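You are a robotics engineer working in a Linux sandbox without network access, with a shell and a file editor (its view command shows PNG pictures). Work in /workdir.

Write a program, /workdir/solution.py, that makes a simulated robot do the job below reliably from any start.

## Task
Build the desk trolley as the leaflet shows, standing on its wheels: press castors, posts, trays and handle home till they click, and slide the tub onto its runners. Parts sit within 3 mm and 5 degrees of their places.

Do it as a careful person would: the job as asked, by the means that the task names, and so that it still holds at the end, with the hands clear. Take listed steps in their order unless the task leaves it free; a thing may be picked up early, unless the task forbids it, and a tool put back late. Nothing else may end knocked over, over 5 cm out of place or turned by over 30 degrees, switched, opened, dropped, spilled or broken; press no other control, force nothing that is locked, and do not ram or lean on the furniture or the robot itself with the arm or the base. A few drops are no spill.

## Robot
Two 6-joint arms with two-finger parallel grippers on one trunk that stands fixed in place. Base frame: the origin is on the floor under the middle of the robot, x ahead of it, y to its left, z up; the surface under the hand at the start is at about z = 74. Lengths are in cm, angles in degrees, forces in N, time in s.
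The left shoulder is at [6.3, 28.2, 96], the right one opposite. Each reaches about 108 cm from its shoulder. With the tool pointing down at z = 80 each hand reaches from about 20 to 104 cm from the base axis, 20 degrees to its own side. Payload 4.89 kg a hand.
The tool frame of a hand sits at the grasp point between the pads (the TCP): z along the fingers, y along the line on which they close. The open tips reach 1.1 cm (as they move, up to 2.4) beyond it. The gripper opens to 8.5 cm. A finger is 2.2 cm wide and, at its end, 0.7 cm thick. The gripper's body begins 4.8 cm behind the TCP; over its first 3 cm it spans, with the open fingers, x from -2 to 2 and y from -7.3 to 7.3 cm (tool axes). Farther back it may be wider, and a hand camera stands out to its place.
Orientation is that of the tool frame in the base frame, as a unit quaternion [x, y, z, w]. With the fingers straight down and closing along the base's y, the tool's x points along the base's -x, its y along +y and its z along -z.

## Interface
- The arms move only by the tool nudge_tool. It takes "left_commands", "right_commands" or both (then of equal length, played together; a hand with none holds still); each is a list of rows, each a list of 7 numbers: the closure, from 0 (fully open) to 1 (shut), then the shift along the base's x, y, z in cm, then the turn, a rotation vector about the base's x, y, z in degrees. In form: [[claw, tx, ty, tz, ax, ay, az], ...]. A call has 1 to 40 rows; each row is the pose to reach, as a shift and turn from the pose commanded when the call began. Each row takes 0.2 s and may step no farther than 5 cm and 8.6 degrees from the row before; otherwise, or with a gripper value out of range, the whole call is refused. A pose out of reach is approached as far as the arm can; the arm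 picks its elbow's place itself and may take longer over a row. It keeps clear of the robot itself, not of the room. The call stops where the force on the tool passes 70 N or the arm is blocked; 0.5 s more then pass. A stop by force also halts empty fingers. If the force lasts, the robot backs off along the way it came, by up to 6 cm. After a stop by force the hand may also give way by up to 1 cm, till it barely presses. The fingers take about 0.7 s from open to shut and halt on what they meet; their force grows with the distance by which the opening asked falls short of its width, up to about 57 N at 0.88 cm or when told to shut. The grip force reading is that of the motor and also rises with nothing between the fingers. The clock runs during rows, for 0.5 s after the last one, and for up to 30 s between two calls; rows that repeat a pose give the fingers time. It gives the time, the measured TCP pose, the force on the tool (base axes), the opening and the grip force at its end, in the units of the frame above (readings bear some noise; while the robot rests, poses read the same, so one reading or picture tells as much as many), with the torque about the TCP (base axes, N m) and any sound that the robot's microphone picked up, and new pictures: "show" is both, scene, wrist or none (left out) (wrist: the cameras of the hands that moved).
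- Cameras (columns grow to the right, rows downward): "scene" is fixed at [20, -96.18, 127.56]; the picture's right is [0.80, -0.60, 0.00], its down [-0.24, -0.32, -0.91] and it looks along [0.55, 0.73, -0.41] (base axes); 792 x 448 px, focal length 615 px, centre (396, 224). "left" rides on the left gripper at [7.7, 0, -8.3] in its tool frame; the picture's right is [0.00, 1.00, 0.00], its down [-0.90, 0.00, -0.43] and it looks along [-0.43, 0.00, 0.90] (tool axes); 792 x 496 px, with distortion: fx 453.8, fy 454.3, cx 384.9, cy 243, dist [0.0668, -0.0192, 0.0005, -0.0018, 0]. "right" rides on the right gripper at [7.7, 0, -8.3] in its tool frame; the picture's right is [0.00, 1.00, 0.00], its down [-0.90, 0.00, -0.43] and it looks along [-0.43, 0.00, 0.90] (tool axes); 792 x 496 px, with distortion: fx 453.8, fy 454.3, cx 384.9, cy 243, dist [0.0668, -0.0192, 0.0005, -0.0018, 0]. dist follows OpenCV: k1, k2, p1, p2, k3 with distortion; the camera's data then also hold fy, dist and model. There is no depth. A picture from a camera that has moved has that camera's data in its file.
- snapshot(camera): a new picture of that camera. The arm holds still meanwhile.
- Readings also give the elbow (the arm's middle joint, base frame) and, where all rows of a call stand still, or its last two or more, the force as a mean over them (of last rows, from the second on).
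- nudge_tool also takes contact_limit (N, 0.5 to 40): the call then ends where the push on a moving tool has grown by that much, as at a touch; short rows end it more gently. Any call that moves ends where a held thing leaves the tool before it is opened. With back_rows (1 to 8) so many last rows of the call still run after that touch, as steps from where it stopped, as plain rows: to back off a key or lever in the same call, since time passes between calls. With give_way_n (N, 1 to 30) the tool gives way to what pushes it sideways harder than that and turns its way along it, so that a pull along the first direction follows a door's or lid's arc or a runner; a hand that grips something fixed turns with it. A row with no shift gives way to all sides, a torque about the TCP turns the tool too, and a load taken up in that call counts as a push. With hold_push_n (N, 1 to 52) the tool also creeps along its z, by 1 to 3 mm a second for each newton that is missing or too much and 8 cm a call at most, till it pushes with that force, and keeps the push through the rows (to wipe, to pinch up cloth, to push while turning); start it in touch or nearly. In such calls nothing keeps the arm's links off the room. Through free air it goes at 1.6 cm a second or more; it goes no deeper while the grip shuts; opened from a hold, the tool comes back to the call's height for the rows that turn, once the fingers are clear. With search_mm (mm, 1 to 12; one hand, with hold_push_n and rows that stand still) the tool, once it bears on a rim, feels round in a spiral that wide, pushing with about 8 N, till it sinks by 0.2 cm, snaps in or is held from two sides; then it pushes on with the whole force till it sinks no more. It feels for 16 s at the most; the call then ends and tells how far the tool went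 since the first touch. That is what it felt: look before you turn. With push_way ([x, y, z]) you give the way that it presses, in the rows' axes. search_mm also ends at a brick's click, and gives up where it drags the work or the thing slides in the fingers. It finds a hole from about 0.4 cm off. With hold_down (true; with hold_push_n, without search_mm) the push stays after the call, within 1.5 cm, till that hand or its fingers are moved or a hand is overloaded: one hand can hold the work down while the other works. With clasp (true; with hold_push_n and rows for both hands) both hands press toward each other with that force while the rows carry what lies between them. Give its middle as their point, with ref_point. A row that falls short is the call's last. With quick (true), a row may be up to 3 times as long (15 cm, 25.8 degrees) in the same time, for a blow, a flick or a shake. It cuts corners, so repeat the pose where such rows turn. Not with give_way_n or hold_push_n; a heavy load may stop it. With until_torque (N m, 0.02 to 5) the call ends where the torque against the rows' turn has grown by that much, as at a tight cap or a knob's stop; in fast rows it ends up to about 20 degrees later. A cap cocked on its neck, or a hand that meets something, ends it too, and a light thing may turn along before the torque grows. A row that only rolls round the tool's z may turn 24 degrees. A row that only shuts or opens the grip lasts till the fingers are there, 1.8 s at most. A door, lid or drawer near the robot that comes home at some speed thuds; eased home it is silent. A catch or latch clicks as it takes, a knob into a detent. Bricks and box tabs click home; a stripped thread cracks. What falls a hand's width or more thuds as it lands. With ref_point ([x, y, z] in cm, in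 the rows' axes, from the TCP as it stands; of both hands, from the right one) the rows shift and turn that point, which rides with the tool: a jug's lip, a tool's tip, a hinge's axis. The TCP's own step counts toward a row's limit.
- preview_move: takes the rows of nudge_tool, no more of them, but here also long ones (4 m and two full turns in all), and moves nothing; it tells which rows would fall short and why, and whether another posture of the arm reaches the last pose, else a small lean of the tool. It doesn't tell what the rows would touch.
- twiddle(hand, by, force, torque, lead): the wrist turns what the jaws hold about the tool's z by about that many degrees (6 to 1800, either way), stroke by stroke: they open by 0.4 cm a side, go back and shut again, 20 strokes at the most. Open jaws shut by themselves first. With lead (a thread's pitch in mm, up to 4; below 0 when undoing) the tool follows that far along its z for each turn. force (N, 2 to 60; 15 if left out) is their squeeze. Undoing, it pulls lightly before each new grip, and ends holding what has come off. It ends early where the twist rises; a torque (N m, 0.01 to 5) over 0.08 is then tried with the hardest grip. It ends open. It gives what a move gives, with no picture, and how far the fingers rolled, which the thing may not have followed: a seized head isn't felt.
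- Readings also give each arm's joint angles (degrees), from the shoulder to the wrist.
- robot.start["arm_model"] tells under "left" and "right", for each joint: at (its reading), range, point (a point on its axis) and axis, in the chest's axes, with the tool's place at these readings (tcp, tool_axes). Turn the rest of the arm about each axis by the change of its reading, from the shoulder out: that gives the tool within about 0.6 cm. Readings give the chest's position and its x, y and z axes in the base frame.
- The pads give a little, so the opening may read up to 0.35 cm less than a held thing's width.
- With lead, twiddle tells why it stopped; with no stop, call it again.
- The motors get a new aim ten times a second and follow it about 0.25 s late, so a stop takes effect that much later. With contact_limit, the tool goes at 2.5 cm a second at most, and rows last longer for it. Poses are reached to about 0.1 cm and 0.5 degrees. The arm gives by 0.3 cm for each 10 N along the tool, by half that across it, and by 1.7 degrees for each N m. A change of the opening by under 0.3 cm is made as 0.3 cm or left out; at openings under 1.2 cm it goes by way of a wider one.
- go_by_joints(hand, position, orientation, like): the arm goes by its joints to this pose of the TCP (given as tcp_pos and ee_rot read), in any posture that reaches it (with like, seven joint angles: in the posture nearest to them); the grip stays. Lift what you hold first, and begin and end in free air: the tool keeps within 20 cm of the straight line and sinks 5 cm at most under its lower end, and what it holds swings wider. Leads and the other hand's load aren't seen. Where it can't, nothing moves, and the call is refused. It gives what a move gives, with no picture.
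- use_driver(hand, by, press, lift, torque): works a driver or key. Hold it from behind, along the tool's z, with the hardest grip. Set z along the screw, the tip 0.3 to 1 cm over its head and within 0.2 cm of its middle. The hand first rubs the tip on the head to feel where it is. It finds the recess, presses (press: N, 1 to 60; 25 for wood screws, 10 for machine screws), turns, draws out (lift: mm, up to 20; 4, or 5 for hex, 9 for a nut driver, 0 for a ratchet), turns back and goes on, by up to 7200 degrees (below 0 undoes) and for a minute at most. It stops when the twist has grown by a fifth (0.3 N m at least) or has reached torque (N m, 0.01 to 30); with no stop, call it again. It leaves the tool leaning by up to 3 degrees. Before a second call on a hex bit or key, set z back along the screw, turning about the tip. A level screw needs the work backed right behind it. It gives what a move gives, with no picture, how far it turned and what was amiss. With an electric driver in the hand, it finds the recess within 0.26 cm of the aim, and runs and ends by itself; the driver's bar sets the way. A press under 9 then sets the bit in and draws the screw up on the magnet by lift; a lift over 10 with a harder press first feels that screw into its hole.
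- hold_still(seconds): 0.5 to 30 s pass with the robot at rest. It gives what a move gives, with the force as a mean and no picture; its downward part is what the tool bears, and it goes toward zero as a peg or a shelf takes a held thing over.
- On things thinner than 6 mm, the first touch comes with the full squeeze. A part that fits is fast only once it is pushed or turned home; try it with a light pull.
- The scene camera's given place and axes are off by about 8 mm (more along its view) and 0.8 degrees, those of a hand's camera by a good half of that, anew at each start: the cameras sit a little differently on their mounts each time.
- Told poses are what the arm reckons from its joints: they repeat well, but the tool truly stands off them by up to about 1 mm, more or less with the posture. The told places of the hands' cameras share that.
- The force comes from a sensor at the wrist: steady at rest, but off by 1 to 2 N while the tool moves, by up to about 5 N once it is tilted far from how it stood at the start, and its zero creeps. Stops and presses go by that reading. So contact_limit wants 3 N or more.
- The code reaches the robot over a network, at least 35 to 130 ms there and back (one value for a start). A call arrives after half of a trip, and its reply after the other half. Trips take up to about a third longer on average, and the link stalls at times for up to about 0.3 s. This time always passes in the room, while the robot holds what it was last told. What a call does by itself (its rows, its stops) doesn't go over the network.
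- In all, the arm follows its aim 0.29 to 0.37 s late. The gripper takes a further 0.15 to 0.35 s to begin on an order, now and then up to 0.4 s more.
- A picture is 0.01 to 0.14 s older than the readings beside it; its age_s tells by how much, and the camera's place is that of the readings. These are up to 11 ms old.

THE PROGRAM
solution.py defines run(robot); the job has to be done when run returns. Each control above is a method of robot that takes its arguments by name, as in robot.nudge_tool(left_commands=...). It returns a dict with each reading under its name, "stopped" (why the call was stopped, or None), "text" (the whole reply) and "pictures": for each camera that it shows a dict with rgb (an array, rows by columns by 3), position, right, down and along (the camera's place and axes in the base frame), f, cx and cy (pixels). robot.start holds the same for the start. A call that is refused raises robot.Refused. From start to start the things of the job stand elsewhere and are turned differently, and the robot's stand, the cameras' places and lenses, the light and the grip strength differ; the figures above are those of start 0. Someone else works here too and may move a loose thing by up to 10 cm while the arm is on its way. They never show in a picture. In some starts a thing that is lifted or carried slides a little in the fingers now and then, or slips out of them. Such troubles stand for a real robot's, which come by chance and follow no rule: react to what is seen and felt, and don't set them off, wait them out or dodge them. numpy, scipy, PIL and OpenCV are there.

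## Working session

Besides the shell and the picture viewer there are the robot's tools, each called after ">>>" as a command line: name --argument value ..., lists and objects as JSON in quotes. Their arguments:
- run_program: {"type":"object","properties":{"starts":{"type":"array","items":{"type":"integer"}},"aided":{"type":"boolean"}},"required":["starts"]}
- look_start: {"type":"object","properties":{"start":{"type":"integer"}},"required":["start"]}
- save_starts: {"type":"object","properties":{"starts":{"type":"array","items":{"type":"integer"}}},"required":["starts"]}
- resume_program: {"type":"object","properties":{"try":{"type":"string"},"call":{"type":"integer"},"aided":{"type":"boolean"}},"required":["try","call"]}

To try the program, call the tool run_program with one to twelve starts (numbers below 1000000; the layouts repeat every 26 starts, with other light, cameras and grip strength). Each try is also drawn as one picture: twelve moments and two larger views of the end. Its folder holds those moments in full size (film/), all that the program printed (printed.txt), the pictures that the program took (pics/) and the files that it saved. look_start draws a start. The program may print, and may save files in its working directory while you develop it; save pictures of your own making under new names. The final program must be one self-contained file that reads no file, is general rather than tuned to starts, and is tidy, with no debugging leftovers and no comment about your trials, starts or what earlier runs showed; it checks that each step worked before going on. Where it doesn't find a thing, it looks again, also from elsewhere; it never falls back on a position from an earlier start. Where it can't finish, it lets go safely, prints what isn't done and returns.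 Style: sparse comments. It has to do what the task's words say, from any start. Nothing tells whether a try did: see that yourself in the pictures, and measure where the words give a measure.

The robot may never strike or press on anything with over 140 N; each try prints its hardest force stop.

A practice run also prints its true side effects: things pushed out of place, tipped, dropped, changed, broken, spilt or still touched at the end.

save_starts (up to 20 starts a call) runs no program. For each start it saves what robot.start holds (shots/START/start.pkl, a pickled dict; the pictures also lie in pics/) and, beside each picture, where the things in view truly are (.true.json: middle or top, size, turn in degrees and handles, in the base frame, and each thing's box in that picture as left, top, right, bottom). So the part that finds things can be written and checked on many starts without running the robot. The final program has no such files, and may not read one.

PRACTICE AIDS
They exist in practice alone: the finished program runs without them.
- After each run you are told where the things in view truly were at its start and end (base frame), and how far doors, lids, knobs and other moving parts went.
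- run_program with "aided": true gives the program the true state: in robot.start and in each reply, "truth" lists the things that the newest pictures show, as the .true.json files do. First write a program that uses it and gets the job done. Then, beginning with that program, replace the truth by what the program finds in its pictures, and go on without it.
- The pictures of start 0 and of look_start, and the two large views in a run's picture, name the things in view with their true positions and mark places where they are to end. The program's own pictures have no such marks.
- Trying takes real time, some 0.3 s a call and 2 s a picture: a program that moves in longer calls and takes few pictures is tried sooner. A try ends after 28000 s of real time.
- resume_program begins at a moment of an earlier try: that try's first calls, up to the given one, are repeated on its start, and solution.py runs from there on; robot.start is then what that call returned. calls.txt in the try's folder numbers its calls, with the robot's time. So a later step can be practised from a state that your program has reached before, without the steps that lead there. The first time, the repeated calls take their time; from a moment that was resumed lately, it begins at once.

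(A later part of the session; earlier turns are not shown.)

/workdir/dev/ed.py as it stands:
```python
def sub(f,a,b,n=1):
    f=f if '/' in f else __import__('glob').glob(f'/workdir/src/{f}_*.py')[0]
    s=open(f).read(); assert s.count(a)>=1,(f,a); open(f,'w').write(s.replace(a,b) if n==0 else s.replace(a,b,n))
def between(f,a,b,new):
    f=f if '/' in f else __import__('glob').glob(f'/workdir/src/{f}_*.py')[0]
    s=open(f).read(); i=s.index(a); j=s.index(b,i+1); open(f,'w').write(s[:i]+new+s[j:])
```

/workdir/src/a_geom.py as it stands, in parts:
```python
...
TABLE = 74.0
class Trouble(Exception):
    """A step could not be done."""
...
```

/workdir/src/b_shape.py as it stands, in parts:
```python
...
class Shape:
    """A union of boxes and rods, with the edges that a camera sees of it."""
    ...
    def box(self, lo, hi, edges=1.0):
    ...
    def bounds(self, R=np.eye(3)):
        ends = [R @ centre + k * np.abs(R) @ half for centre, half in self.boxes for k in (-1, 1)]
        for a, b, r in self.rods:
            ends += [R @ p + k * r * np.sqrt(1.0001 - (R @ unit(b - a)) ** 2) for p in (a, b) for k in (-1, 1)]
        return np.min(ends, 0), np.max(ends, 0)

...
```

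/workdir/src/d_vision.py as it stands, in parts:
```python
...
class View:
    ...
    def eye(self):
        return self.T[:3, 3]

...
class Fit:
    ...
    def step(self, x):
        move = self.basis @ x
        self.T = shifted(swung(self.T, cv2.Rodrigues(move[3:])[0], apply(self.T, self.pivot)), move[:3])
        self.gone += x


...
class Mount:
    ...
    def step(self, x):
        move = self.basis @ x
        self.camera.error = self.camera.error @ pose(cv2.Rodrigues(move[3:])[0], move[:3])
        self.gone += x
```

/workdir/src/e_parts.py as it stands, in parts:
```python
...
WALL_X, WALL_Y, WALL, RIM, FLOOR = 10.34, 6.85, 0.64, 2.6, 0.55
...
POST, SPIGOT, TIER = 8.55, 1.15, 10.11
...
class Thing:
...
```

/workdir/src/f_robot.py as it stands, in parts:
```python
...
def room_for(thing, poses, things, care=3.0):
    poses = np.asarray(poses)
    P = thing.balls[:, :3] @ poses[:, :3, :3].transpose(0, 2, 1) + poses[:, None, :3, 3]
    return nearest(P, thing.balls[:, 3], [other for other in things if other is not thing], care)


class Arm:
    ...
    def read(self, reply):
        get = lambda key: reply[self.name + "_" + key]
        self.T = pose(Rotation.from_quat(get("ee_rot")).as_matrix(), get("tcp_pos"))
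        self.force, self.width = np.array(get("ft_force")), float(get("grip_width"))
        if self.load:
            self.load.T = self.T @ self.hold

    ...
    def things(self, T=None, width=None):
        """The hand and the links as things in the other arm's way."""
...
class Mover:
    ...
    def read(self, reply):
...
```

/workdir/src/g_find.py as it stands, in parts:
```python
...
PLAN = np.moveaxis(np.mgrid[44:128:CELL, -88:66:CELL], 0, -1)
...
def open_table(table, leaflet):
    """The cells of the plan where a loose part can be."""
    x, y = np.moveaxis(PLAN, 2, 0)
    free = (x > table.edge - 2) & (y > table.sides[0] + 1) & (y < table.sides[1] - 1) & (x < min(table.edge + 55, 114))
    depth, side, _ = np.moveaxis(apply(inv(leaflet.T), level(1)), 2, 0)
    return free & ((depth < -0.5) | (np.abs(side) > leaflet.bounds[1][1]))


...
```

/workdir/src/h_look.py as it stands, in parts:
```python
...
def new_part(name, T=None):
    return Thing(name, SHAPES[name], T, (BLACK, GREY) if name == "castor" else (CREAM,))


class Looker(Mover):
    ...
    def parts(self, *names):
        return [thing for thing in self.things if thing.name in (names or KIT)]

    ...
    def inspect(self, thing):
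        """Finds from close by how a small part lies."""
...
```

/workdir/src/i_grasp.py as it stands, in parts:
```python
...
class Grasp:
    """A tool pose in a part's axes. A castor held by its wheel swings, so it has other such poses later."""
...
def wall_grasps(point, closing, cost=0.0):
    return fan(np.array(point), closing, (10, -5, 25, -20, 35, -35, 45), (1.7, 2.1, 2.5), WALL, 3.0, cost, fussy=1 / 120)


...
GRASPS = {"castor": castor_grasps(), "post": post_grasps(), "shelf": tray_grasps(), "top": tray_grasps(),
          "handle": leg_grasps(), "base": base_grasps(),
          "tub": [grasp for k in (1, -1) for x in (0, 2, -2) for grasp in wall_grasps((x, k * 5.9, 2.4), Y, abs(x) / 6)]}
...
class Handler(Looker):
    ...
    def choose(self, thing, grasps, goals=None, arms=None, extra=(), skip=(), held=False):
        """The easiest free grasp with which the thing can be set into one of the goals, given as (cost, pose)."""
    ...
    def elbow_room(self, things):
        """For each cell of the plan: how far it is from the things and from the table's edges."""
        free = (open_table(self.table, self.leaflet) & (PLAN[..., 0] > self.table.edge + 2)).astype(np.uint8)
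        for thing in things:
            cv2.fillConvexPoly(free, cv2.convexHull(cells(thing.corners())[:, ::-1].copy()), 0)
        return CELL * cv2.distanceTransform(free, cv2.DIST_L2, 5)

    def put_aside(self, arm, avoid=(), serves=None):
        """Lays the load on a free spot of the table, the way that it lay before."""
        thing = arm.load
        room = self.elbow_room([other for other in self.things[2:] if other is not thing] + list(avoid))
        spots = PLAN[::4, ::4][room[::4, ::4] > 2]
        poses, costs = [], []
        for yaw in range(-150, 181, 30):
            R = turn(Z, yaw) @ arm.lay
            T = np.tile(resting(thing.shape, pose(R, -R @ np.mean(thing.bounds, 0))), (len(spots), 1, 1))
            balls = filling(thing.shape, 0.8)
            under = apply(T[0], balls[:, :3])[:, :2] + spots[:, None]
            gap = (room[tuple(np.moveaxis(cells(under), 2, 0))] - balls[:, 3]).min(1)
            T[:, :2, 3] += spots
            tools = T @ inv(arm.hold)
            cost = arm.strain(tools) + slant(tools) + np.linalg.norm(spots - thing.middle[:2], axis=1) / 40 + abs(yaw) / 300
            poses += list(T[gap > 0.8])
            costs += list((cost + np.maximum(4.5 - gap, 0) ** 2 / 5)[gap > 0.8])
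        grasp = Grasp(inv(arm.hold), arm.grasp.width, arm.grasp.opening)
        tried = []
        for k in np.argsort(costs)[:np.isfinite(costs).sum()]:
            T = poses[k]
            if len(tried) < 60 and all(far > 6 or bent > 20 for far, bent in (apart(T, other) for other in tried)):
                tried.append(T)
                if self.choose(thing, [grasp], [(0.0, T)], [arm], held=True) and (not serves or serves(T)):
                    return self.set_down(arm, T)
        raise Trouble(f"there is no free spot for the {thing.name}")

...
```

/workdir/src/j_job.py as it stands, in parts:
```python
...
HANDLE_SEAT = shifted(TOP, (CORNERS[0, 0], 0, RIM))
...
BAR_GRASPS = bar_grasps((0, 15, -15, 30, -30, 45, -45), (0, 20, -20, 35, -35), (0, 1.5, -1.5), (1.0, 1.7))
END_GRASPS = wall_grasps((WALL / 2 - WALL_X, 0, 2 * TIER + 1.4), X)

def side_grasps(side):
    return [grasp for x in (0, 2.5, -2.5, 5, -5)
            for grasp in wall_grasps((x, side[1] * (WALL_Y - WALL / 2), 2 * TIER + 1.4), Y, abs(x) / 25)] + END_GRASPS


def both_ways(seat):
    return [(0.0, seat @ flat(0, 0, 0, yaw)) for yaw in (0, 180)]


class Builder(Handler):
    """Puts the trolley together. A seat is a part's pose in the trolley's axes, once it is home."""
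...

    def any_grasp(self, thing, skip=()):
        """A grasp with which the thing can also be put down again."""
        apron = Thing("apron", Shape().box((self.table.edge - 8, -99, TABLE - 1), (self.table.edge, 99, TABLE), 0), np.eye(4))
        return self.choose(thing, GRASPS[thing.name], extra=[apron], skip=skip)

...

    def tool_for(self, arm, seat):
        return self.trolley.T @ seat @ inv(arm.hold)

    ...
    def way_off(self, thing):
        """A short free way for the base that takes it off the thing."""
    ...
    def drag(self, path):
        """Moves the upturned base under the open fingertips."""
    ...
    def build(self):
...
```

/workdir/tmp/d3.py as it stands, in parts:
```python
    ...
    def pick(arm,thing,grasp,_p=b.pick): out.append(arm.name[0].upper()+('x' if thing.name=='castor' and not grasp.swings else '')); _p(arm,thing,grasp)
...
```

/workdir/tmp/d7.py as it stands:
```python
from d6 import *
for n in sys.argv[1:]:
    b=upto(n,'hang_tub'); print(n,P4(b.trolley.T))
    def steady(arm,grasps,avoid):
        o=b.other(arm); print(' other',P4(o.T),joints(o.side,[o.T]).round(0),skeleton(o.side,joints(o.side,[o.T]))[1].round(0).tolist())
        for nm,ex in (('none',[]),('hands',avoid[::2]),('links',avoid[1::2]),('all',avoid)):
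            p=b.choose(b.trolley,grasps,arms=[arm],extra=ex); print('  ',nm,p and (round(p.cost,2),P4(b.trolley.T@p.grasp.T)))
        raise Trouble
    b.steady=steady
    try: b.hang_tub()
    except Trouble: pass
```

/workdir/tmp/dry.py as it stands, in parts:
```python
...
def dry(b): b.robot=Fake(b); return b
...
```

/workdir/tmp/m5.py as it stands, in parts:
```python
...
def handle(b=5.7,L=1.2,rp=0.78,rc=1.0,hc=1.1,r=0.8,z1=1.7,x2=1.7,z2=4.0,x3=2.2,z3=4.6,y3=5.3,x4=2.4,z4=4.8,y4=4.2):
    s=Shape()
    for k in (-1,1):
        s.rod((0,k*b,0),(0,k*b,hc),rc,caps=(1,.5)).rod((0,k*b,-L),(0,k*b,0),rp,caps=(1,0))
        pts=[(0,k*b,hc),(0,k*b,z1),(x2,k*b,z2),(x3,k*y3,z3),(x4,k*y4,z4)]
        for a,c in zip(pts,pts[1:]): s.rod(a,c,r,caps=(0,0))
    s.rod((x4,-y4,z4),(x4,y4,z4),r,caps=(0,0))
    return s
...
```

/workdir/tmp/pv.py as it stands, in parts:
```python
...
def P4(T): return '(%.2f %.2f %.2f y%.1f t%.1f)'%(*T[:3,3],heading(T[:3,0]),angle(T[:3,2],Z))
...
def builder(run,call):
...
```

```bash
cd /workdir/tmp; OMP_NUM_THREADS=1 python3 d7.py 14 16 2>&1 | cut -c1-400; cat d6.py
```

```text
14 (83.20 -15.09 79.08 y90.0 t0.0)
 other (62.54 -14.87 100.29 y-90.3 t174.1) [[ 16.  19.  89. 110.  96. -74.]] [[[2.0, -29.0, 96.0], [16.0, -25.0, 136.0], [19.0, -38.0, 136.0], [55.0, -28.0, 124.0], [52.0, -15.0, 124.0], [61.0, -13.0, 124.0]]]
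   none None
   hands None
   links None
   all None
16 (78.40 -11.51 79.08 y-90.0 t0.0)
 other (57.74 -11.95 100.26 y-89.5 t169.5) [[ 13.  12. 100. 117.  81. -76.]] [[[3.0, -29.0, 96.0], [11.0, -27.0, 138.0], [14.0, -40.0, 138.0], [50.0, -32.0, 123.0], [47.0, -19.0, 123.0], [56.0, -16.0, 124.0]]]
   none (np.float64(0.29), '(78.04 -1.49 102.77 y180.0 t170.0)')
   hands (np.float64(0.29), '(78.04 -1.49 102.77 y180.0 t170.0)')
   links (np.float64(0.29), '(78.04 -1.49 102.77 y180.0 t170.0)')
   all (np.float64(0.29), '(78.04 -1.49 102.77 y180.0 t170.0)')
from dry import *
import itertools
def upto(n,name):
    b=dry(builder(n,None))
    class Stop(Exception): pass
    def persist(step,*a):
        if step.__name__==name: raise Stop
        if step.__name__=='mount_post': return b.attach(b.parts('post')[0],flat(*a[0][:2],a[1]*TIER+RIM,0))
        step(*a)
    b.persist=persist; b.calibrate=lambda: None
    try: b.build()
    except Stop: return b
if __name__=='__main__':
  for n in sys.argv[1:]:
    b=upto(n,'mount_handle'); h=b.parts('handle')[0]; print(n,P4(h.T),P4(b.trolley.T),P4(b.leaflet.T))
    p=b.any_grasp(h)
    if p: print('  grasp',p.arm.name,round(p.cost,2),p.grasp.T[:3,3].round(1),'z',p.grasp.T[:3,2].round(2),'y',p.grasp.T[:3,1].round(2))
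    else:
        for nm,skip in (('trolley',[b.trolley]),('leaflet',[b.leaflet]),('both',[b.trolley,b.leaflet])):
            p=b.any_grasp(h,skip); print('  without',nm,p and (p.arm.name,round(p.cost,2),P4(h.T@p.grasp.T)))
```

```bash
cd /workdir; PYTHONPATH=dev python3 - <<'E'
from ed import *
between('j',"def side_grasps(side):","def both_ways",'''def holding_grasps(side):
    """For the hand that steadies the trolley: by a long wall of its top, by its end or by its handle."""
    walls = [grasp for x in (0, 2.5, -2.5, 5, -5)
             for grasp in wall_grasps((x, side[1] * (WALL_Y - WALL / 2), 2 * TIER + 1.4), Y, abs(x) / 25)]
    bar = [Grasp(HANDLE_SEAT @ grasp.T, grasp.width, grasp.opening, grasp.cost + 0.6) for grasp in BAR_GRASPS]
    return walls + END_GRASPS + bar


''')
s=open('src/j_job.py').read().replace('side_grasps(','holding_grasps(')
open('src/j_job.py','w').write(s)
E
grep -n 'holding_grasps\|def both_ways' src/j_job.py; cd tmp; OMP_NUM_THREADS=1 QUICK=1 python3 d3.py 14 19 2>&1 | cut -c1-400; python3 plan.py 19
```

```text
12:def holding_grasps(side):
20:def both_ways(seat):
268:        plan = self.choose(self.trolley, holding_grasps(-out), arms=[self.left])
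279:            self.steady(holder, holding_grasps(-out), arm.things(self.tool_for(arm, seat), 3.0) + arm.things())
327:                self.steady(self.other(arm), holding_grasps(way), arm.things(start, 4.5) + arm.things(end, 4.5))
19  caR caR caR ca+room+clr:tubR+put[!there is no free spot for the tub] 84 8s
14  caR caR caRx ca+room+dragRx tu+clr:hanR+put+dragLL<19,-15,-90> trL trR haL+pass haR pu 349 19s
```

View /workdir/tmp/fail_19.png

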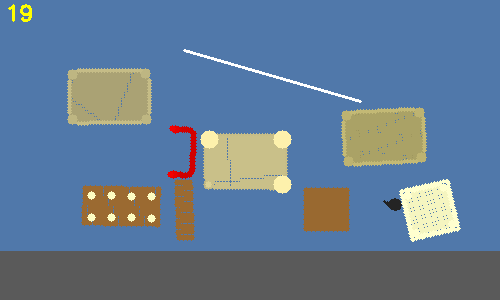

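```bash
cd /workdir; cat src/g_find.py
```

```text
# ---------------------------------------------------------------- finding things

CELL = 0.4
TRUSTED = 0.4
PLAN = np.moveaxis(np.mgrid[44:128:CELL, -88:66:CELL], 0, -1)


def cells(P):
    return np.clip(np.rint((P[..., :2] - PLAN[0, 0]) / CELL), 0, np.array(PLAN.shape[:2]) - 1).astype(np.int32)


def share(views, P, colours, ignore=(), known=()):
    """For each point: in how many views it has one of the colours, and in how many it can be judged."""
    points = P.reshape(-1, 3).astype(np.float32)
    hits, seen = np.zeros((2, len(points)), np.float32)
    among = lambda kinds: np.isin(np.arange(HIDDEN + 1), kinds)
    for view in views:
        uv = view.project(points)
        inside = np.nonzero(view.within(uv))[0]
        u, v = np.rint(uv[inside]).astype(int).T
        label = view.shown()[v, u]
        for thing in known:
            outline = view.project(thing.corners(0.2))
            lo, hi = outline.min(0), outline.max(0)
            k = np.nonzero(among(thing.colours)[label] & (u > lo[0]) & (u < hi[0]) & (v > lo[1]) & (v < hi[1]))[0]
            if len(k):
                eye, Q = apply(inv(thing.T), view.eye), apply(inv(thing.T), points[inside[k]])
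                depth = np.where(among(colours)[label[k]], 3, 1)[:, None]
                label[k[thing.crate.hides(eye, eye + depth * (Q - eye), 0.2)]] = HIDDEN
        hits[inside] += among(colours)[label]
        seen[inside] += ~among((HIDDEN, *ignore))[label]
    return hits.reshape(P.shape[:-1]), seen.reshape(P.shape[:-1])


def level(height):
    return np.dstack([PLAN, np.full(PLAN.shape[:2], TABLE + height)])


def solidity(views, P, colours, ignore=(), known=()):
    hits, seen = share(views, P, colours, ignore, known)
    return (hits / (seen + 0.4)) ** 2


def open_table(table, leaflet):
    """The cells of the plan where a loose part can be."""
    x, y = np.moveaxis(PLAN, 2, 0)
    free = (x > table.edge - 2) & (y > table.sides[0] + 1) & (y < table.sides[1] - 1) & (x < min(table.edge + 55, 114))
    depth, side, _ = np.moveaxis(apply(inv(leaflet.T), level(1)), 2, 0)
    return free & ((depth < -0.5) | (np.abs(side) > leaflet.bounds[1][1]))


def disc(radius):
    n = int(radius / CELL)
    kernel = (np.hypot(*np.mgrid[-n:n + 1, -n:n + 1]) * CELL <= radius).astype(np.float32)
    return kernel / kernel.sum()


def peaks(values, least, spacing, most):
    values, found = values.copy(), []
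    while len(found) < most and values.max() > least:
        found.append(PLAN[np.unravel_index(values.argmax(), values.shape)])
        values[np.linalg.norm(PLAN - found[-1], axis=2) < spacing] = 0
    return found


def beyond(size, yaw):
    """For the cells round a turned rectangle: how far outside it they lie."""
    n = int((np.hypot(*size) / 2 + 2.5) / CELL)
    grid = np.moveaxis(np.mgrid[-n:n + 1, -n:n + 1], 0, -1) * CELL
    return (np.abs(grid @ turn(Z, yaw)[:2, :2]) - np.array(size) / 2).max(2)


def find_rectangles(views, size, height, colours, most, known=(), ignore=(BLACK,)):
    """Poses on the table at which a rectangle of that colour stands out from what is around it."""
    hits, seen = share(views, level(height), colours, ignore, known)
    grey = share(views, level(height), (GREY,), known=known)[0]
    inside, around = (2 * hits - seen) / (seen + 0.1), (seen - 2 * (hits + grey)) / (seen + 0.1)
    yaws, scores = np.arange(0, 180, 5), []
    for yaw in yaws:
        out = beyond(size, yaw)
        kernels = [k.astype(np.float32) / k.sum() for k in ((out < 0) & (out > -3.5), (out > 0.3) & (out < 2))]
        scores.append(cv2.filter2D(inside, -1, kernels[0]) + cv2.filter2D(around, -1, kernels[1]))
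    best, way = np.max(scores, 0), np.argmax(scores, 0)
    return [flat(*xy, TABLE, yaws[way[tuple(cells(xy))]]) for xy in peaks(best, 0.75, min(size), most)]


@functools.lru_cache(4096)
def depth_along(shape, up):
    return shape.bounds(across(up).T)[0][2]


def lowest(shape, R):
    return depth_along(shape, tuple(R[2].round(3)))


def resting(shape, T, height=0.0):
    return pose(T[:3, :3], (*T[:2, 3], TABLE + height - lowest(shape, T[:3, :3])))


def best_views(views, thing, most, others=()):
    """The views that show most of the thing, and largest."""
    P = apply(thing.T, thing.core)
    worth = [view.sees(P, others).mean() ** 2 / np.linalg.norm(view.eye - thing.middle) for view in views]
    return [views[k] for k in np.argsort(worth)[::-1][:most] if worth[k] > 0.1 * max(worth)]


def best_fit(views, thing, poses, spread, others=(), most=3):
    """Fits the thing from each of the poses, and gives the fit that agrees best with the views."""
    thing = Thing(thing.name, thing.shape, poses[0], thing.colours)
    views = best_views(views, thing, most, others)
    pivot = (thing.bounds[0] + thing.bounds[1]) / 2
    fits = [Fit(thing.shape, T, spread, thing.colours, pivot=pivot) for T in poses]
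    return max((adjust(views, [fit], COARSE, others=others) for fit in fits if views), key=lambda fit: fit.score,
               default=fits[0])


def bodies(things, but=None):
    """What may hide a thing from a camera."""
    return [thing.body for thing in things if thing is not but and thing.name not in ("table", "leaflet")]


def presence(views, thing, others=()):
    """The share of the thing that has its colour in the views."""
    P = apply(thing.T, thing.core)
    hits = seen = 0
    for view in views:
        u, v = np.rint(view.project(P[view.sees(P, others)])).astype(int).T
        hits, seen = hits + np.isin(view.label[v, u], thing.colours).sum(), seen + len(u)
    return hits / (seen + 0.5)


def confirm(views, thing, spread, others=(), plan=COARSE):
    """Fits the thing from where it is thought to be; tells whether it is there."""
    views, before = best_views(views, thing, 4, others), thing.T
    if views:
        fit = refit(views, thing.fit(spread, pivot=np.mean(thing.bounds, 0)), others, plan)
        thing.T = fit.T
        if fit.score > TRUSTED and presence(views, thing, others) > 0.65:
            return True
    thing.T = before
    return False


def search(views, thing, points, xy, radius, rotations, heights, most, known):
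    """Resting poses near xy that put the thing's points where the views have its colour."""
    size, middle = 0.3, points.mean(0)
    half = radius + np.linalg.norm(points - middle, axis=1).max() + 2 * size
    corner = np.array([xy[0] - half, xy[1] - half, TABLE])
    turned = (points - middle) @ rotations.transpose(0, 2, 1)
    lift = np.array([-lowest(thing.shape, R) + R[2] @ middle for R in rotations])
    turned[:, :, 2] += lift[:, None]
    count = np.ceil(np.array([2 * half, 2 * half, turned[:, :, 2].max() + max(heights)]) / size).astype(int) + 2
    voxels = corner + size * np.moveaxis(np.indices(count), 0, -1)
    views = sorted(views, key=lambda view: -view.sees(voxels[::9, ::9, 4].reshape(-1, 3)).mean())[:7]
    solid = gaussian_filter(solidity(views, voxels, thing.colours, (), known), 0.8).ravel()
    steps = np.arange(-int(radius / size), int(radius / size) + 1, 1 + (radius > 2))
    shifts = np.array(list(itertools.product(steps, steps, np.rint(np.array(heights) / size).astype(int))))
    strides = np.array([count[1] * count[2], count[2], 1])
    found = []
    for R, up, cells in zip(rotations, lift, np.rint((turned + (half, half, 0)) / size).astype(int) @ strides):
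        scores = solid[cells + (shifts @ strides)[:, None]].sum(1)
        found.append((scores.max(), pose(R, (*xy, TABLE + up) + size * shifts[scores.argmax()] - R @ middle)))
    chosen = []
    for _, T in sorted(found, key=lambda pair: -pair[0])[:150]:
        if len(chosen) < most and all(apart(T, other)[1] > 28 for other in chosen):
            chosen.append(T)
    return chosen


LYING = [0.6, 0.6, 0.02, 0.05, 0.05, 4]
UPRIGHT = [0.4, 0.4, 0.02, 0.05, 0.05, 0.01]
LOOSE = [0.6, 0.6, 0.4, 8, 8, 8]
UPSIDE_DOWN = pose(turn(X, 180))


def find_table(views):
    """The table top as far as it is blue, and the leaflet that stands on it."""
    hits, seen = share(views, level(0), (BLUE,), (BLACK,))
    blue = cv2.morphologyEx((hits > 0.6 * seen).astype(np.uint8), cv2.MORPH_OPEN, np.ones((5, 5), np.uint8)) > 0
    if blue.sum() * CELL ** 2 < 1000:
        raise Trouble("the table is not in view")
    edge = np.median(PLAN[blue.argmax(0), 0, 0][blue.any(0)]) - CELL / 2
    right, left = np.percentile(PLAN[blue][:, 1], (0.3, 99.7))
    table = Thing("table", Shape().box((edge, right - 60, TABLE - 8), (edge + 90, left + 60, TABLE), 0), np.eye(4), ())
    table.edge, table.sides = edge, (right, left)
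    covered = (hits <= 0.15 * seen).astype(np.float32)
    inside = (PLAN[..., 0] > edge + 20) & (PLAN[..., 1] > right + 20) & (PLAN[..., 1] < left - 20)
    feet = [(PLAN[-1, 0, 0], 0.0, 0.0)]
    for yaw in range(-24, 25, 2):
        kernel = (beyond((12, 40), yaw) < 0).astype(np.float32)
        full = cv2.filter2D(covered, -1, kernel / kernel.sum(), borderType=cv2.BORDER_REPLICATE)
        spots = PLAN[inside & (full > 0.985)]
        if len(spots):
            feet.append((*spots[spots[:, 0] < spots[:, 0].min() + 0.5].mean(0), yaw))
    x, y, yaw = min(feet)
    T = flat(x, y, TABLE, yaw) @ pose(turn(Y, 28), -6 * X)
    return [table, Thing("leaflet", Shape().box((0, -23, -1), (14, 23, 33), 0), T, (GREY, CREAM, BLACK))]


def tray_poses(tray, T):
    ends = [T, T @ flat(0, 0, 0, 180)][:1 + (tray.name == "top")]
    return [resting(tray.shape, T @ side) for T in ends for side in (UPSIDE_DOWN, np.eye(4))[:1 + (tray.name != "base")]]


def find_trays(views, trays, known=(), spread=LYING, most_views=3):
    """Gives each tray the outline that it fits best."""
    spots = find_rectangles(views, (20.9, 13.9), 2.2, (CREAM,), len(trays) + 1, known)
    others = bodies(known)
    fits = [[best_fit(views, tray, tray_poses(tray, T), spread, others, most_views) for T in spots] for tray in trays]
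    for choice in sorted(itertools.permutations(range(len(spots)), len(trays)),
                         key=lambda choice: -sum(row[k].score for row, k in zip(fits, choice)))[:1]:
        return [row[k] for row, k in zip(fits, choice)]
    return []


def find_tub(views, tub, known):
    fits = [best_fit(views, tub, [resting(tub.shape, T @ flat(0, 0, 0, yaw) @ side) for yaw in (0, 90)
                                  for side in (np.eye(4), UPSIDE_DOWN)], LYING, bodies(known))
            for T in find_rectangles(views, (12.6, 12.6), 3.5, (CREAM,), 2, known)]
    return max(fits, key=lambda fit: fit.score, default=None)


BLOCKS = ((20.0, 10.4, 1.8), (11.5, 11.1, 1.6), (15.5, 5.0, 1.8))


def find_block(views, size, known):
    """One of the wooden holders that the small parts came in, as a list."""
    x, y, z = size
    for T in find_rectangles(views, (x, y), z, (WOOD,), 1, known, (BLACK, CREAM)):
        block = Thing("holder", Shape().box((-x / 2, -y / 2, 0), (x / 2, y / 2, z)), T, (WOOD,))
        block.T = best_fit(views, block, [T, T @ flat(0, 0, 0, 90)][:1 + (x < 1.3 * y)], LYING, bodies(known), 5).T
        block.size = size
        return [block]
    return []


def find_racked_posts(views, rack, known):
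    holes = [apply(rack.T, (x, y, BLOCKS[0][2])) for x in (-7.5, -2.5, 2.5, 7.5) for y in (-2.7, 2.7)]
    posts = [Thing("post", post_shape(), pose(None, hole)) for hole in holes]
    posts = [post for post in posts if presence(views, post, bodies(known)) > 0.6]
    return [post for post in posts if confirm(views, post, UPRIGHT, bodies(known + posts, post))]


def spun(axes, step):
    return np.array([turn(Z, yaw) @ R for yaw in range(0, 360, step) for R in axes])


HALF_HANDLE = np.array([(0, 5.7, -0.7), (0, 5.7, 0.2), *LEG, (2.37, 2.8, 4.71), (2.37, 0.9, 4.71)])
SEARCHES = {
    "handle": (np.vstack([HALF_HANDLE, HALF_HANDLE @ MIRROR]),
               spun([turn(X, roll) @ turn(Y, tilt) for tilt in range(-135, 91, 15) for roll in (-14, 0, 14)], 10)),
    "post": (np.arange(-0.7, 8.3, 0.8)[:, None] * Z, spun([turn(Y, tilt) for tilt in (0, 70, 90, 110)], 10))}


def fit_loose(views, thing, xy, radius, known):
    """The pose of a small part that lies near xy, on the table or on something low."""
    points, rotations = SEARCHES[thing.name]
    poses = search(views, thing, points, xy, radius, rotations, (0, 0.9, 1.7, 2.6), 5, known)
    return best_fit(views, thing, poses, LOOSE, bodies(known), 4)


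def find_slender(views, thing, known, free):
    """The handle, or a post that lies about."""
    solid = free * np.maximum.reduce([solidity(views, level(z), (CREAM,), (), known) for z in (0.9, 2.2, 3.6, 6.3)])
    fits = []
    for xy in peaks(cv2.filter2D((solid > 0.4) * solid, -1, disc(6)), 0.015, 8, 3):
        fits.append(fit_loose(views, thing, xy, 3.6, known))
        if fits[-1].score > 0.55:
            break
    return max(fits, key=lambda fit: fit.score, default=None)


DARK, LIGHT, STEEL = range(3)
AGREEMENT = np.array([[-0.5, -1.0, -0.7, -1.0, 1.0, -0.3, 0.0],
                      [0.3, -0.7, 0.5, 0.0, -1.0, 1.0, 0.0],
                      [0.7, -0.6, 0.4, 0.0, -1.0, 1.0, 0.0]], np.float32)


def castor_skin():
    """Points on a castor, with their normals (none on the stem), colours and weights."""
    rows = [(z * Z, 0 * Z, STEEL, 2.0) for z in (-0.9, -0.6, -0.3, 0.15)] + [(z * Z, 0 * Z, DARK, 2.0) for z in (0.6, 0.9)]
    for side, k in itertools.product((Y, -Y), range(12)):
        out = turn(Y, 30 * k) @ X
        rows += [(AXLE + 1.33 * side + 1.19 * out, side, LIGHT, 1.5), (AXLE + side + 1.45 * out, out, DARK, 1.0)]
    return [np.array(column) for column in zip(*rows)]


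SKIN = castor_skin()
CASTOR_RESTS = spun([turn(Y, tilt) for tilt in (52.3, 0, -85)] + [turn(X, tilt) for tilt in (-90, -66, 66, 90)], 10)


def castor_at(R, centre):
    return pose(R, centre - R @ AXLE)


def castor_likeness(views, rotations, centres, others):
    """For each rotation at each wheel centre: how well a castor's dark and light parts agree with the views."""
    points, normals, kinds, weights = SKIN
    out, N = (k @ rotations.transpose(0, 2, 1) for k in (points - AXLE, normals))
    middle = centres.mean(0, keepdims=True)
    total, count = np.zeros((len(rotations), len(centres))), np.full(len(centres), 0.5)
    for view in views:
        toward = unit(view.eye - middle[0])
        clear = (out @ toward > 0) | (np.linalg.norm(np.cross(out, toward), axis=2) > 1.8)
        facing = (weights * np.where(normals.any(1), np.clip(1.3 * N @ toward - 0.2, 0, 1), clear)).astype(np.float32)
        seen = np.nonzero(view.sees(centres + 1.5 * toward, others))[0]
        worth = np.pad(AGREEMENT[:, view.shown()], ((0, 0), (200, 200), (200, 200)))
        pixels = lambda uv: np.rint(uv).astype(int) @ (1, worth.shape[2])
        offsets = pixels((view.project(middle + out.reshape(-1, 3)) - view.project(middle)).clip(-199, 199))
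        at = pixels(view.project(centres[seen]).clip(0, view.size - 1) + 200)
        for k, (offset, weight) in enumerate(zip(offsets.reshape(facing.shape) + kinds * worth[0].size, facing)):
            total[k, seen] += weight[weight > 0] @ worth.ravel()[offset[weight > 0, None] + at]
        count[seen] += 1
    heights = np.array([R[2] @ AXLE - lowest(castor_shape(), R) for R in rotations])
    return total / count / 25 - 3 * np.maximum(TABLE + heights[:, None] - 0.2 - centres[:, 2], 0)


def sharing_wheel(T):
    """The ways in which a castor can rest with its wheel just so."""
    found = [T]
    for R in CASTOR_RESTS:
        along = R[:, 1] @ T[:3, 1]
        if abs(along) > 0.985:
            rival = castor_at(align(R[:, 1], np.sign(along) * T[:3, 1]) @ R, apply(T, AXLE))
            if all(apart(rival, other)[1] > 7 for other in found):
                found.append(rival)
    return np.array(found)


def fit_castor(views, xy, radius, others, taken=()):
    """The castor that lies or stands near xy, clear of those taken."""
    castor = Thing("castor", castor_shape(), castor_at(np.eye(3), np.array([*xy, TABLE + 2.5])), (BLACK, GREY))
    views = best_views(views, castor, 5, others)
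    steps = np.arange(-radius, radius + 0.1, 0.25)
    centres = np.array(list(itertools.product(steps, steps, np.arange(1.35, 4.4, 0.3)))) + (*xy, TABLE)
    hits = sum(share(views, centres + 0.7 * way, castor.colours)[0] for way in (X, Y, Z, -X, -Y, -Z))
    for other in taken:
        hits[other.distance(centres) < 0.9] = 0
    if not hits.any():
        return None
    centres = centres[np.argsort(-hits)[:min(800, (hits >= 0.7 * hits.max()).sum())]]
    scores, chosen = castor_likeness(views, CASTOR_RESTS, centres, others), []
    for k in np.argsort(-scores.max(1))[:80]:
        T = castor_at(CASTOR_RESTS[k], centres[scores[k].argmax()])
        if len(chosen) < 5 and all(apart(T, other)[1] > 25 for other in chosen):
            chosen.append(T)
    fit = castor.fit([0.4, 0.4, 0.2, 6, 6, 8], pivot=AXLE)
    tried = lambda T, plan: adjust(views, [fit.at(T)], plan, others=others)
    likeness = lambda T: castor_likeness(views, T[None, :3, :3], apply(T, [AXLE]), others).item()
    merit = lambda fit: fit.evidence + 40 * likeness(fit.T) - 12 * (fit.T[2, 0] > 0.9)
    best = max((tried(T, plan) for T in chosen for plan in (COARSE[2:], CLOSE)), key=merit)
    rivals = sharing_wheel(best.T)
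    scores = castor_likeness(views, rivals[:, :3, :3], apply(best.T, [AXLE]), others)[:, 0]
    best = max([best] + [tried(T, FINE) for T in rivals[np.argsort(-scores)[:8]]], key=merit)
    twin = best.T @ swung(np.eye(4), turn(AXLE + 0.3 * Z, 180), AXLE)
    return max((refit(views, fit.at(T), others, COARSE[2:]) for T in (best.T, twin)), key=merit)


def find_castors(views, known, free, most):
    solid = [solidity(views, level(z), (BLACK,), (GREY,), known) for z in (1.6, 3.3, 4.3)]
    solid = free * np.maximum.reduce([cv2.filter2D(k, -1, disc(1.3)) for k in solid])
    taken = [thing for thing in known if thing.name in ("castor", "wheel")]
    found, doubtful = [], []
    clear = lambda xy, gap: all(math.dist(xy[:2], other.middle[:2]) > gap for other in found)
    for xy in peaks(solid, 0.2, 2.2, most + 4):
        if len(found) < most and clear(xy, 1.8):
            fit = fit_castor(views, xy, 1.75, bodies(known + found), taken + found)
            if fit and fit.score > TRUSTED:
                (found if fit.score > 0.6 else doubtful).append(Thing("castor", castor_shape(), fit.T, fit.colours))
    for castor in doubtful:
        if len(found) < most and clear(castor.middle, 2.4):
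            found.append(castor)
    return found
```

```bash
cd /workdir/tmp; cat > d9.py <<'E'
from dry import *
b=dry(builder('19',None))
def put_aside(arm,avoid=(),serves=None):
    self=b; thing=arm.load
    print(P4(thing.T),P4(arm.T),arm.hold.round(2),b.table.sides,b.table.edge)
    room = self.elbow_room([other for other in self.things[2:] if other is not thing] + list(avoid))
    cv2.imwrite('a.png',cv2.resize(np.clip(room*25,0,255).astype(np.uint8)[::-1,::-1],None,fx=2,fy=2))
    print(room.max(), (room>7).sum(), [P4(a.T) for a in avoid], [a.bounds for a in avoid])
    _c=b.choose
    def ch(*a,**k):
        r=_c(*a,**k); print(P4(a[2][0][1]),r and r.cost); return r
    b.choose=ch
    Builder.put_aside(b,arm,avoid,serves)
b.put_aside=put_aside
b.persist=lambda step,*a: step(*a); b.calibrate=lambda: None
try: b.build()
except Trouble as t: print(t)
E
OMP_NUM_THREADS=1 python3 d9.py | head -30
```

```text
(69.45 -57.45 77.99 y13.1 t0.0) (68.41 -51.64 82.07 y13.1 t170.0) [[ 0.98  0.   -0.17  0.42]
 [-0.   -1.   -0.    5.9 ]
 [-0.17 -0.   -0.98  4.06]
 [ 0.    0.    0.    1.  ]] (np.float64(-71.2), np.float64(48.400000000000006)) 59.4
9.752559 1494 ['(71.25 -46.66 74.82 y-30.3 t67.1)'] [(array([-3.735, -4.344, -4.104]), array([5.44 , 4.344, 6.765]))]
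there is no free spot for the tub
```

View /workdir/tmp/a.png

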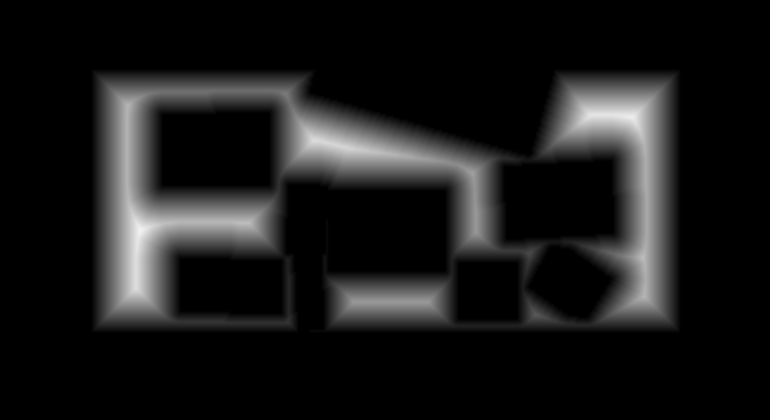

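```bash
cd /workdir; PYTHONPATH=dev python3 - <<'E'
from ed import *
between('j',"    def any_grasp(","    def tool_for(",'''    def any_grasp(self, thing, skip=(), extra=()):
        """A grasp with which the thing can also be put down again."""
        apron = Thing("apron", Shape().box((self.table.edge - 8, -99, TABLE - 1), (self.table.edge, 99, TABLE), 0), np.eye(4))
        return self.choose(thing, GRASPS[thing.name], extra=[apron, *extra], skip=skip)

    def make_room(self, thing):
        """Moves a neighbour that keeps the fingers from the thing."""
        near = [other for other in self.parts() + [self.trolley] * (not self.upright) if other is not thing]
        near = sorted(near, key=lambda other: room_for(thing, [thing.T], [other], 9)[0])[:3]
        zone = Thing("zone", Shape().box(thing.bounds[0] - 1.5, thing.bounds[1] + 1.5), thing.T)
        for skip in [[other] for other in near] + [near[:2], near]:
            freed = lambda *moved: getattr(self.any_grasp(thing, skip, moved), "cost", np.inf) < 3
            for other in skip if freed() else ():
                if other is self.trolley:
                    return self.drag(self.way_off(thing))
                if self.any_grasp(other):
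                    return self.clear_away(other, zone, lambda T: freed(new_part(other.name, T)))
        raise Trouble(f"the {thing.name} can't be gripped where it lies")

    def clear_away(self, part, zone, serves=None):
        self.inspect(part)
        plan = self.any_grasp(part)
        if not plan:
            raise Trouble(f"the {part.name} is in the way")
        self.pick(plan.arm, part, plan.grasp)
        self.put_aside(plan.arm, [zone], serves)

''')
E
cd tmp; OMP_NUM_THREADS=1 QUICK=1 python3 d3.py 19 2 2>&1 | cut -c1-400
```

```text
19  caR caR caR ca+room+clr:tubR+put[!there is no free spot for the tub] 84 8s
2  caR caR caR caRx+putR tu+dragLR<19,-23,90> trL trR haR haR pu 325 16s
```

```bash
cd /workdir/tmp; OMP_NUM_THREADS=1 python3 d9.py | head -30; python3 - <<'E'
import json
d=json.load(open([f for f in __import__('glob').glob('/workdir/shots/19/**/*scene*.true.json',recursive=True)][0]))
print(json.dumps(d)[:1800])
E
```

```text
(69.45 -57.45 77.99 y13.1 t0.0) (68.41 -51.64 82.07 y13.1 t170.0) [[ 0.98  0.   -0.17  0.42]
 [-0.   -1.   -0.    5.9 ]
 [-0.17 -0.   -0.98  4.06]
 [ 0.    0.    0.    1.  ]] (np.float64(-71.2), np.float64(48.400000000000006)) 59.4
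9.752559 1607 ['(71.25 -46.66 74.82 y-30.3 t67.1)'] [(array([-2.235, -2.844, -2.604]), array([3.94 , 2.844, 5.265]))]
there is no free spot for the tub
{"time_s": 0.0, "things": [{"name": "desk trolley base", "centre": [81.5, -11.5, 75.3], "size": [21.2, 14.2, 2.6], "yaw": -90.0, "tilt": 180, "foot_top_z": [74.0, 76.6], "box": [341, 209, 464, 272]}, {"name": "small hanging tub", "centre": [69.4, -57.5, 75.8], "size": [13.2, 12.4, 3.6], "yaw": 13.0, "tilt": 0, "foot_top_z": [74.0, 77.6], "box": [457, 327, 613, 438]}, {"name": "small castor", "centre": [71.4, -46.4, 74.6], "size": [1.5, 1.5, 1.5], "yaw": -30.0, "tilt": 67, "foot_top_z": [73.5, 75.7]}, {"name": "small castor", "centre": [63.0, -42.7, 74.7], "size": [1.5, 1.5, 1.5], "yaw": 131.0, "tilt": 52, "foot_top_z": [73.6, 75.7], "box": [407, 339, 421, 353]}, {"name": "small castor", "centre": [85.7, -31.9, 74.7], "size": [1.5, 1.5, 1.5], "yaw": 105.0, "tilt": 52, "foot_top_z": [73.6, 75.7]}, {"name": "small castor", "centre": [69.3, -19.8, 74.7], "size": [1.5, 1.5, 1.5], "yaw": -113.0, "tilt": 52, "foot_top_z": [73.6, 75.7]}, {"name": "short post", "centre": [67.7, 27.1, 79.5], "size": [2.0, 2.0, 9.7], "yaw": -91.0, "tilt": 0, "foot_top_z": [74.6, 84.3], "box": [244, 156, 255, 195]}, {"name": "short post", "centre": [67.6, 22.1, 79.5], "size": [2.0, 2.0, 9.7], "yaw": -91.0, "tilt": 0, "foot_top_z": [74.6, 84.3], "box": [252, 160, 263, 201]}, {"name": "short post", "centre": [67.5, 17.1, 79.5], "size": [2.0, 2.0, 9.7], "yaw": -91.0, "tilt": 0, "foot_top_z": [74.6, 84.3], "box": [260, 166, 272, 208]}, {"name": "short post", "centre": [67.4, 12.1, 79.5], "size": [2.0, 2.0, 9.7], "yaw": -91.0, "tilt": 0, "foot_top_z": [74.6, 84.3], "box": [269, 171, 283, 215]}, {"name": "desk trolley shelf", "centre": [97.8, 22.6, 75.3],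 "size": [21.2, 14.2, 2.6], "yaw": 90.0, "tilt": 0, "foot_top_z": [74.0, 76.6], "box": [333, 160, 426, 200]}, {"name": "desk trolley top", "centre": [87
```

```bash
cd /workdir; PYTHONPATH=dev python3 - <<'E'
from ed import *
sub('i',"""        free = (open_table(self.table, self.leaflet) & (PLAN[..., 0] > self.table.edge + 2)).astype(np.uint8)
""","""        free = (open_table(self.table, self.leaflet) & (PLAN[..., 0] > self.table.edge + 2)).astype(np.uint8)
        free = cv2.dilate(free, np.ones((1, 11), np.uint8))
""")
sub('i',"for yaw in range(-150, 181, 30):","for yaw in range(-165, 181, 15):")
E
cd tmp; OMP_NUM_THREADS=1 QUICK=1 python3 d3.py 19 14 2>&1 | cut -c1-400
```

```text
19  caR caR caR ca+room+clr:tubR+putRx tu+dragLL<19,-11,90> trL trR haL+pass haR pu 340 19s
14  caR caR caRx ca+room+dragRx tu+clr:hanR+put+dragLL<19,-15,-90> trL trR haL+pass haR pu 349 20s
```

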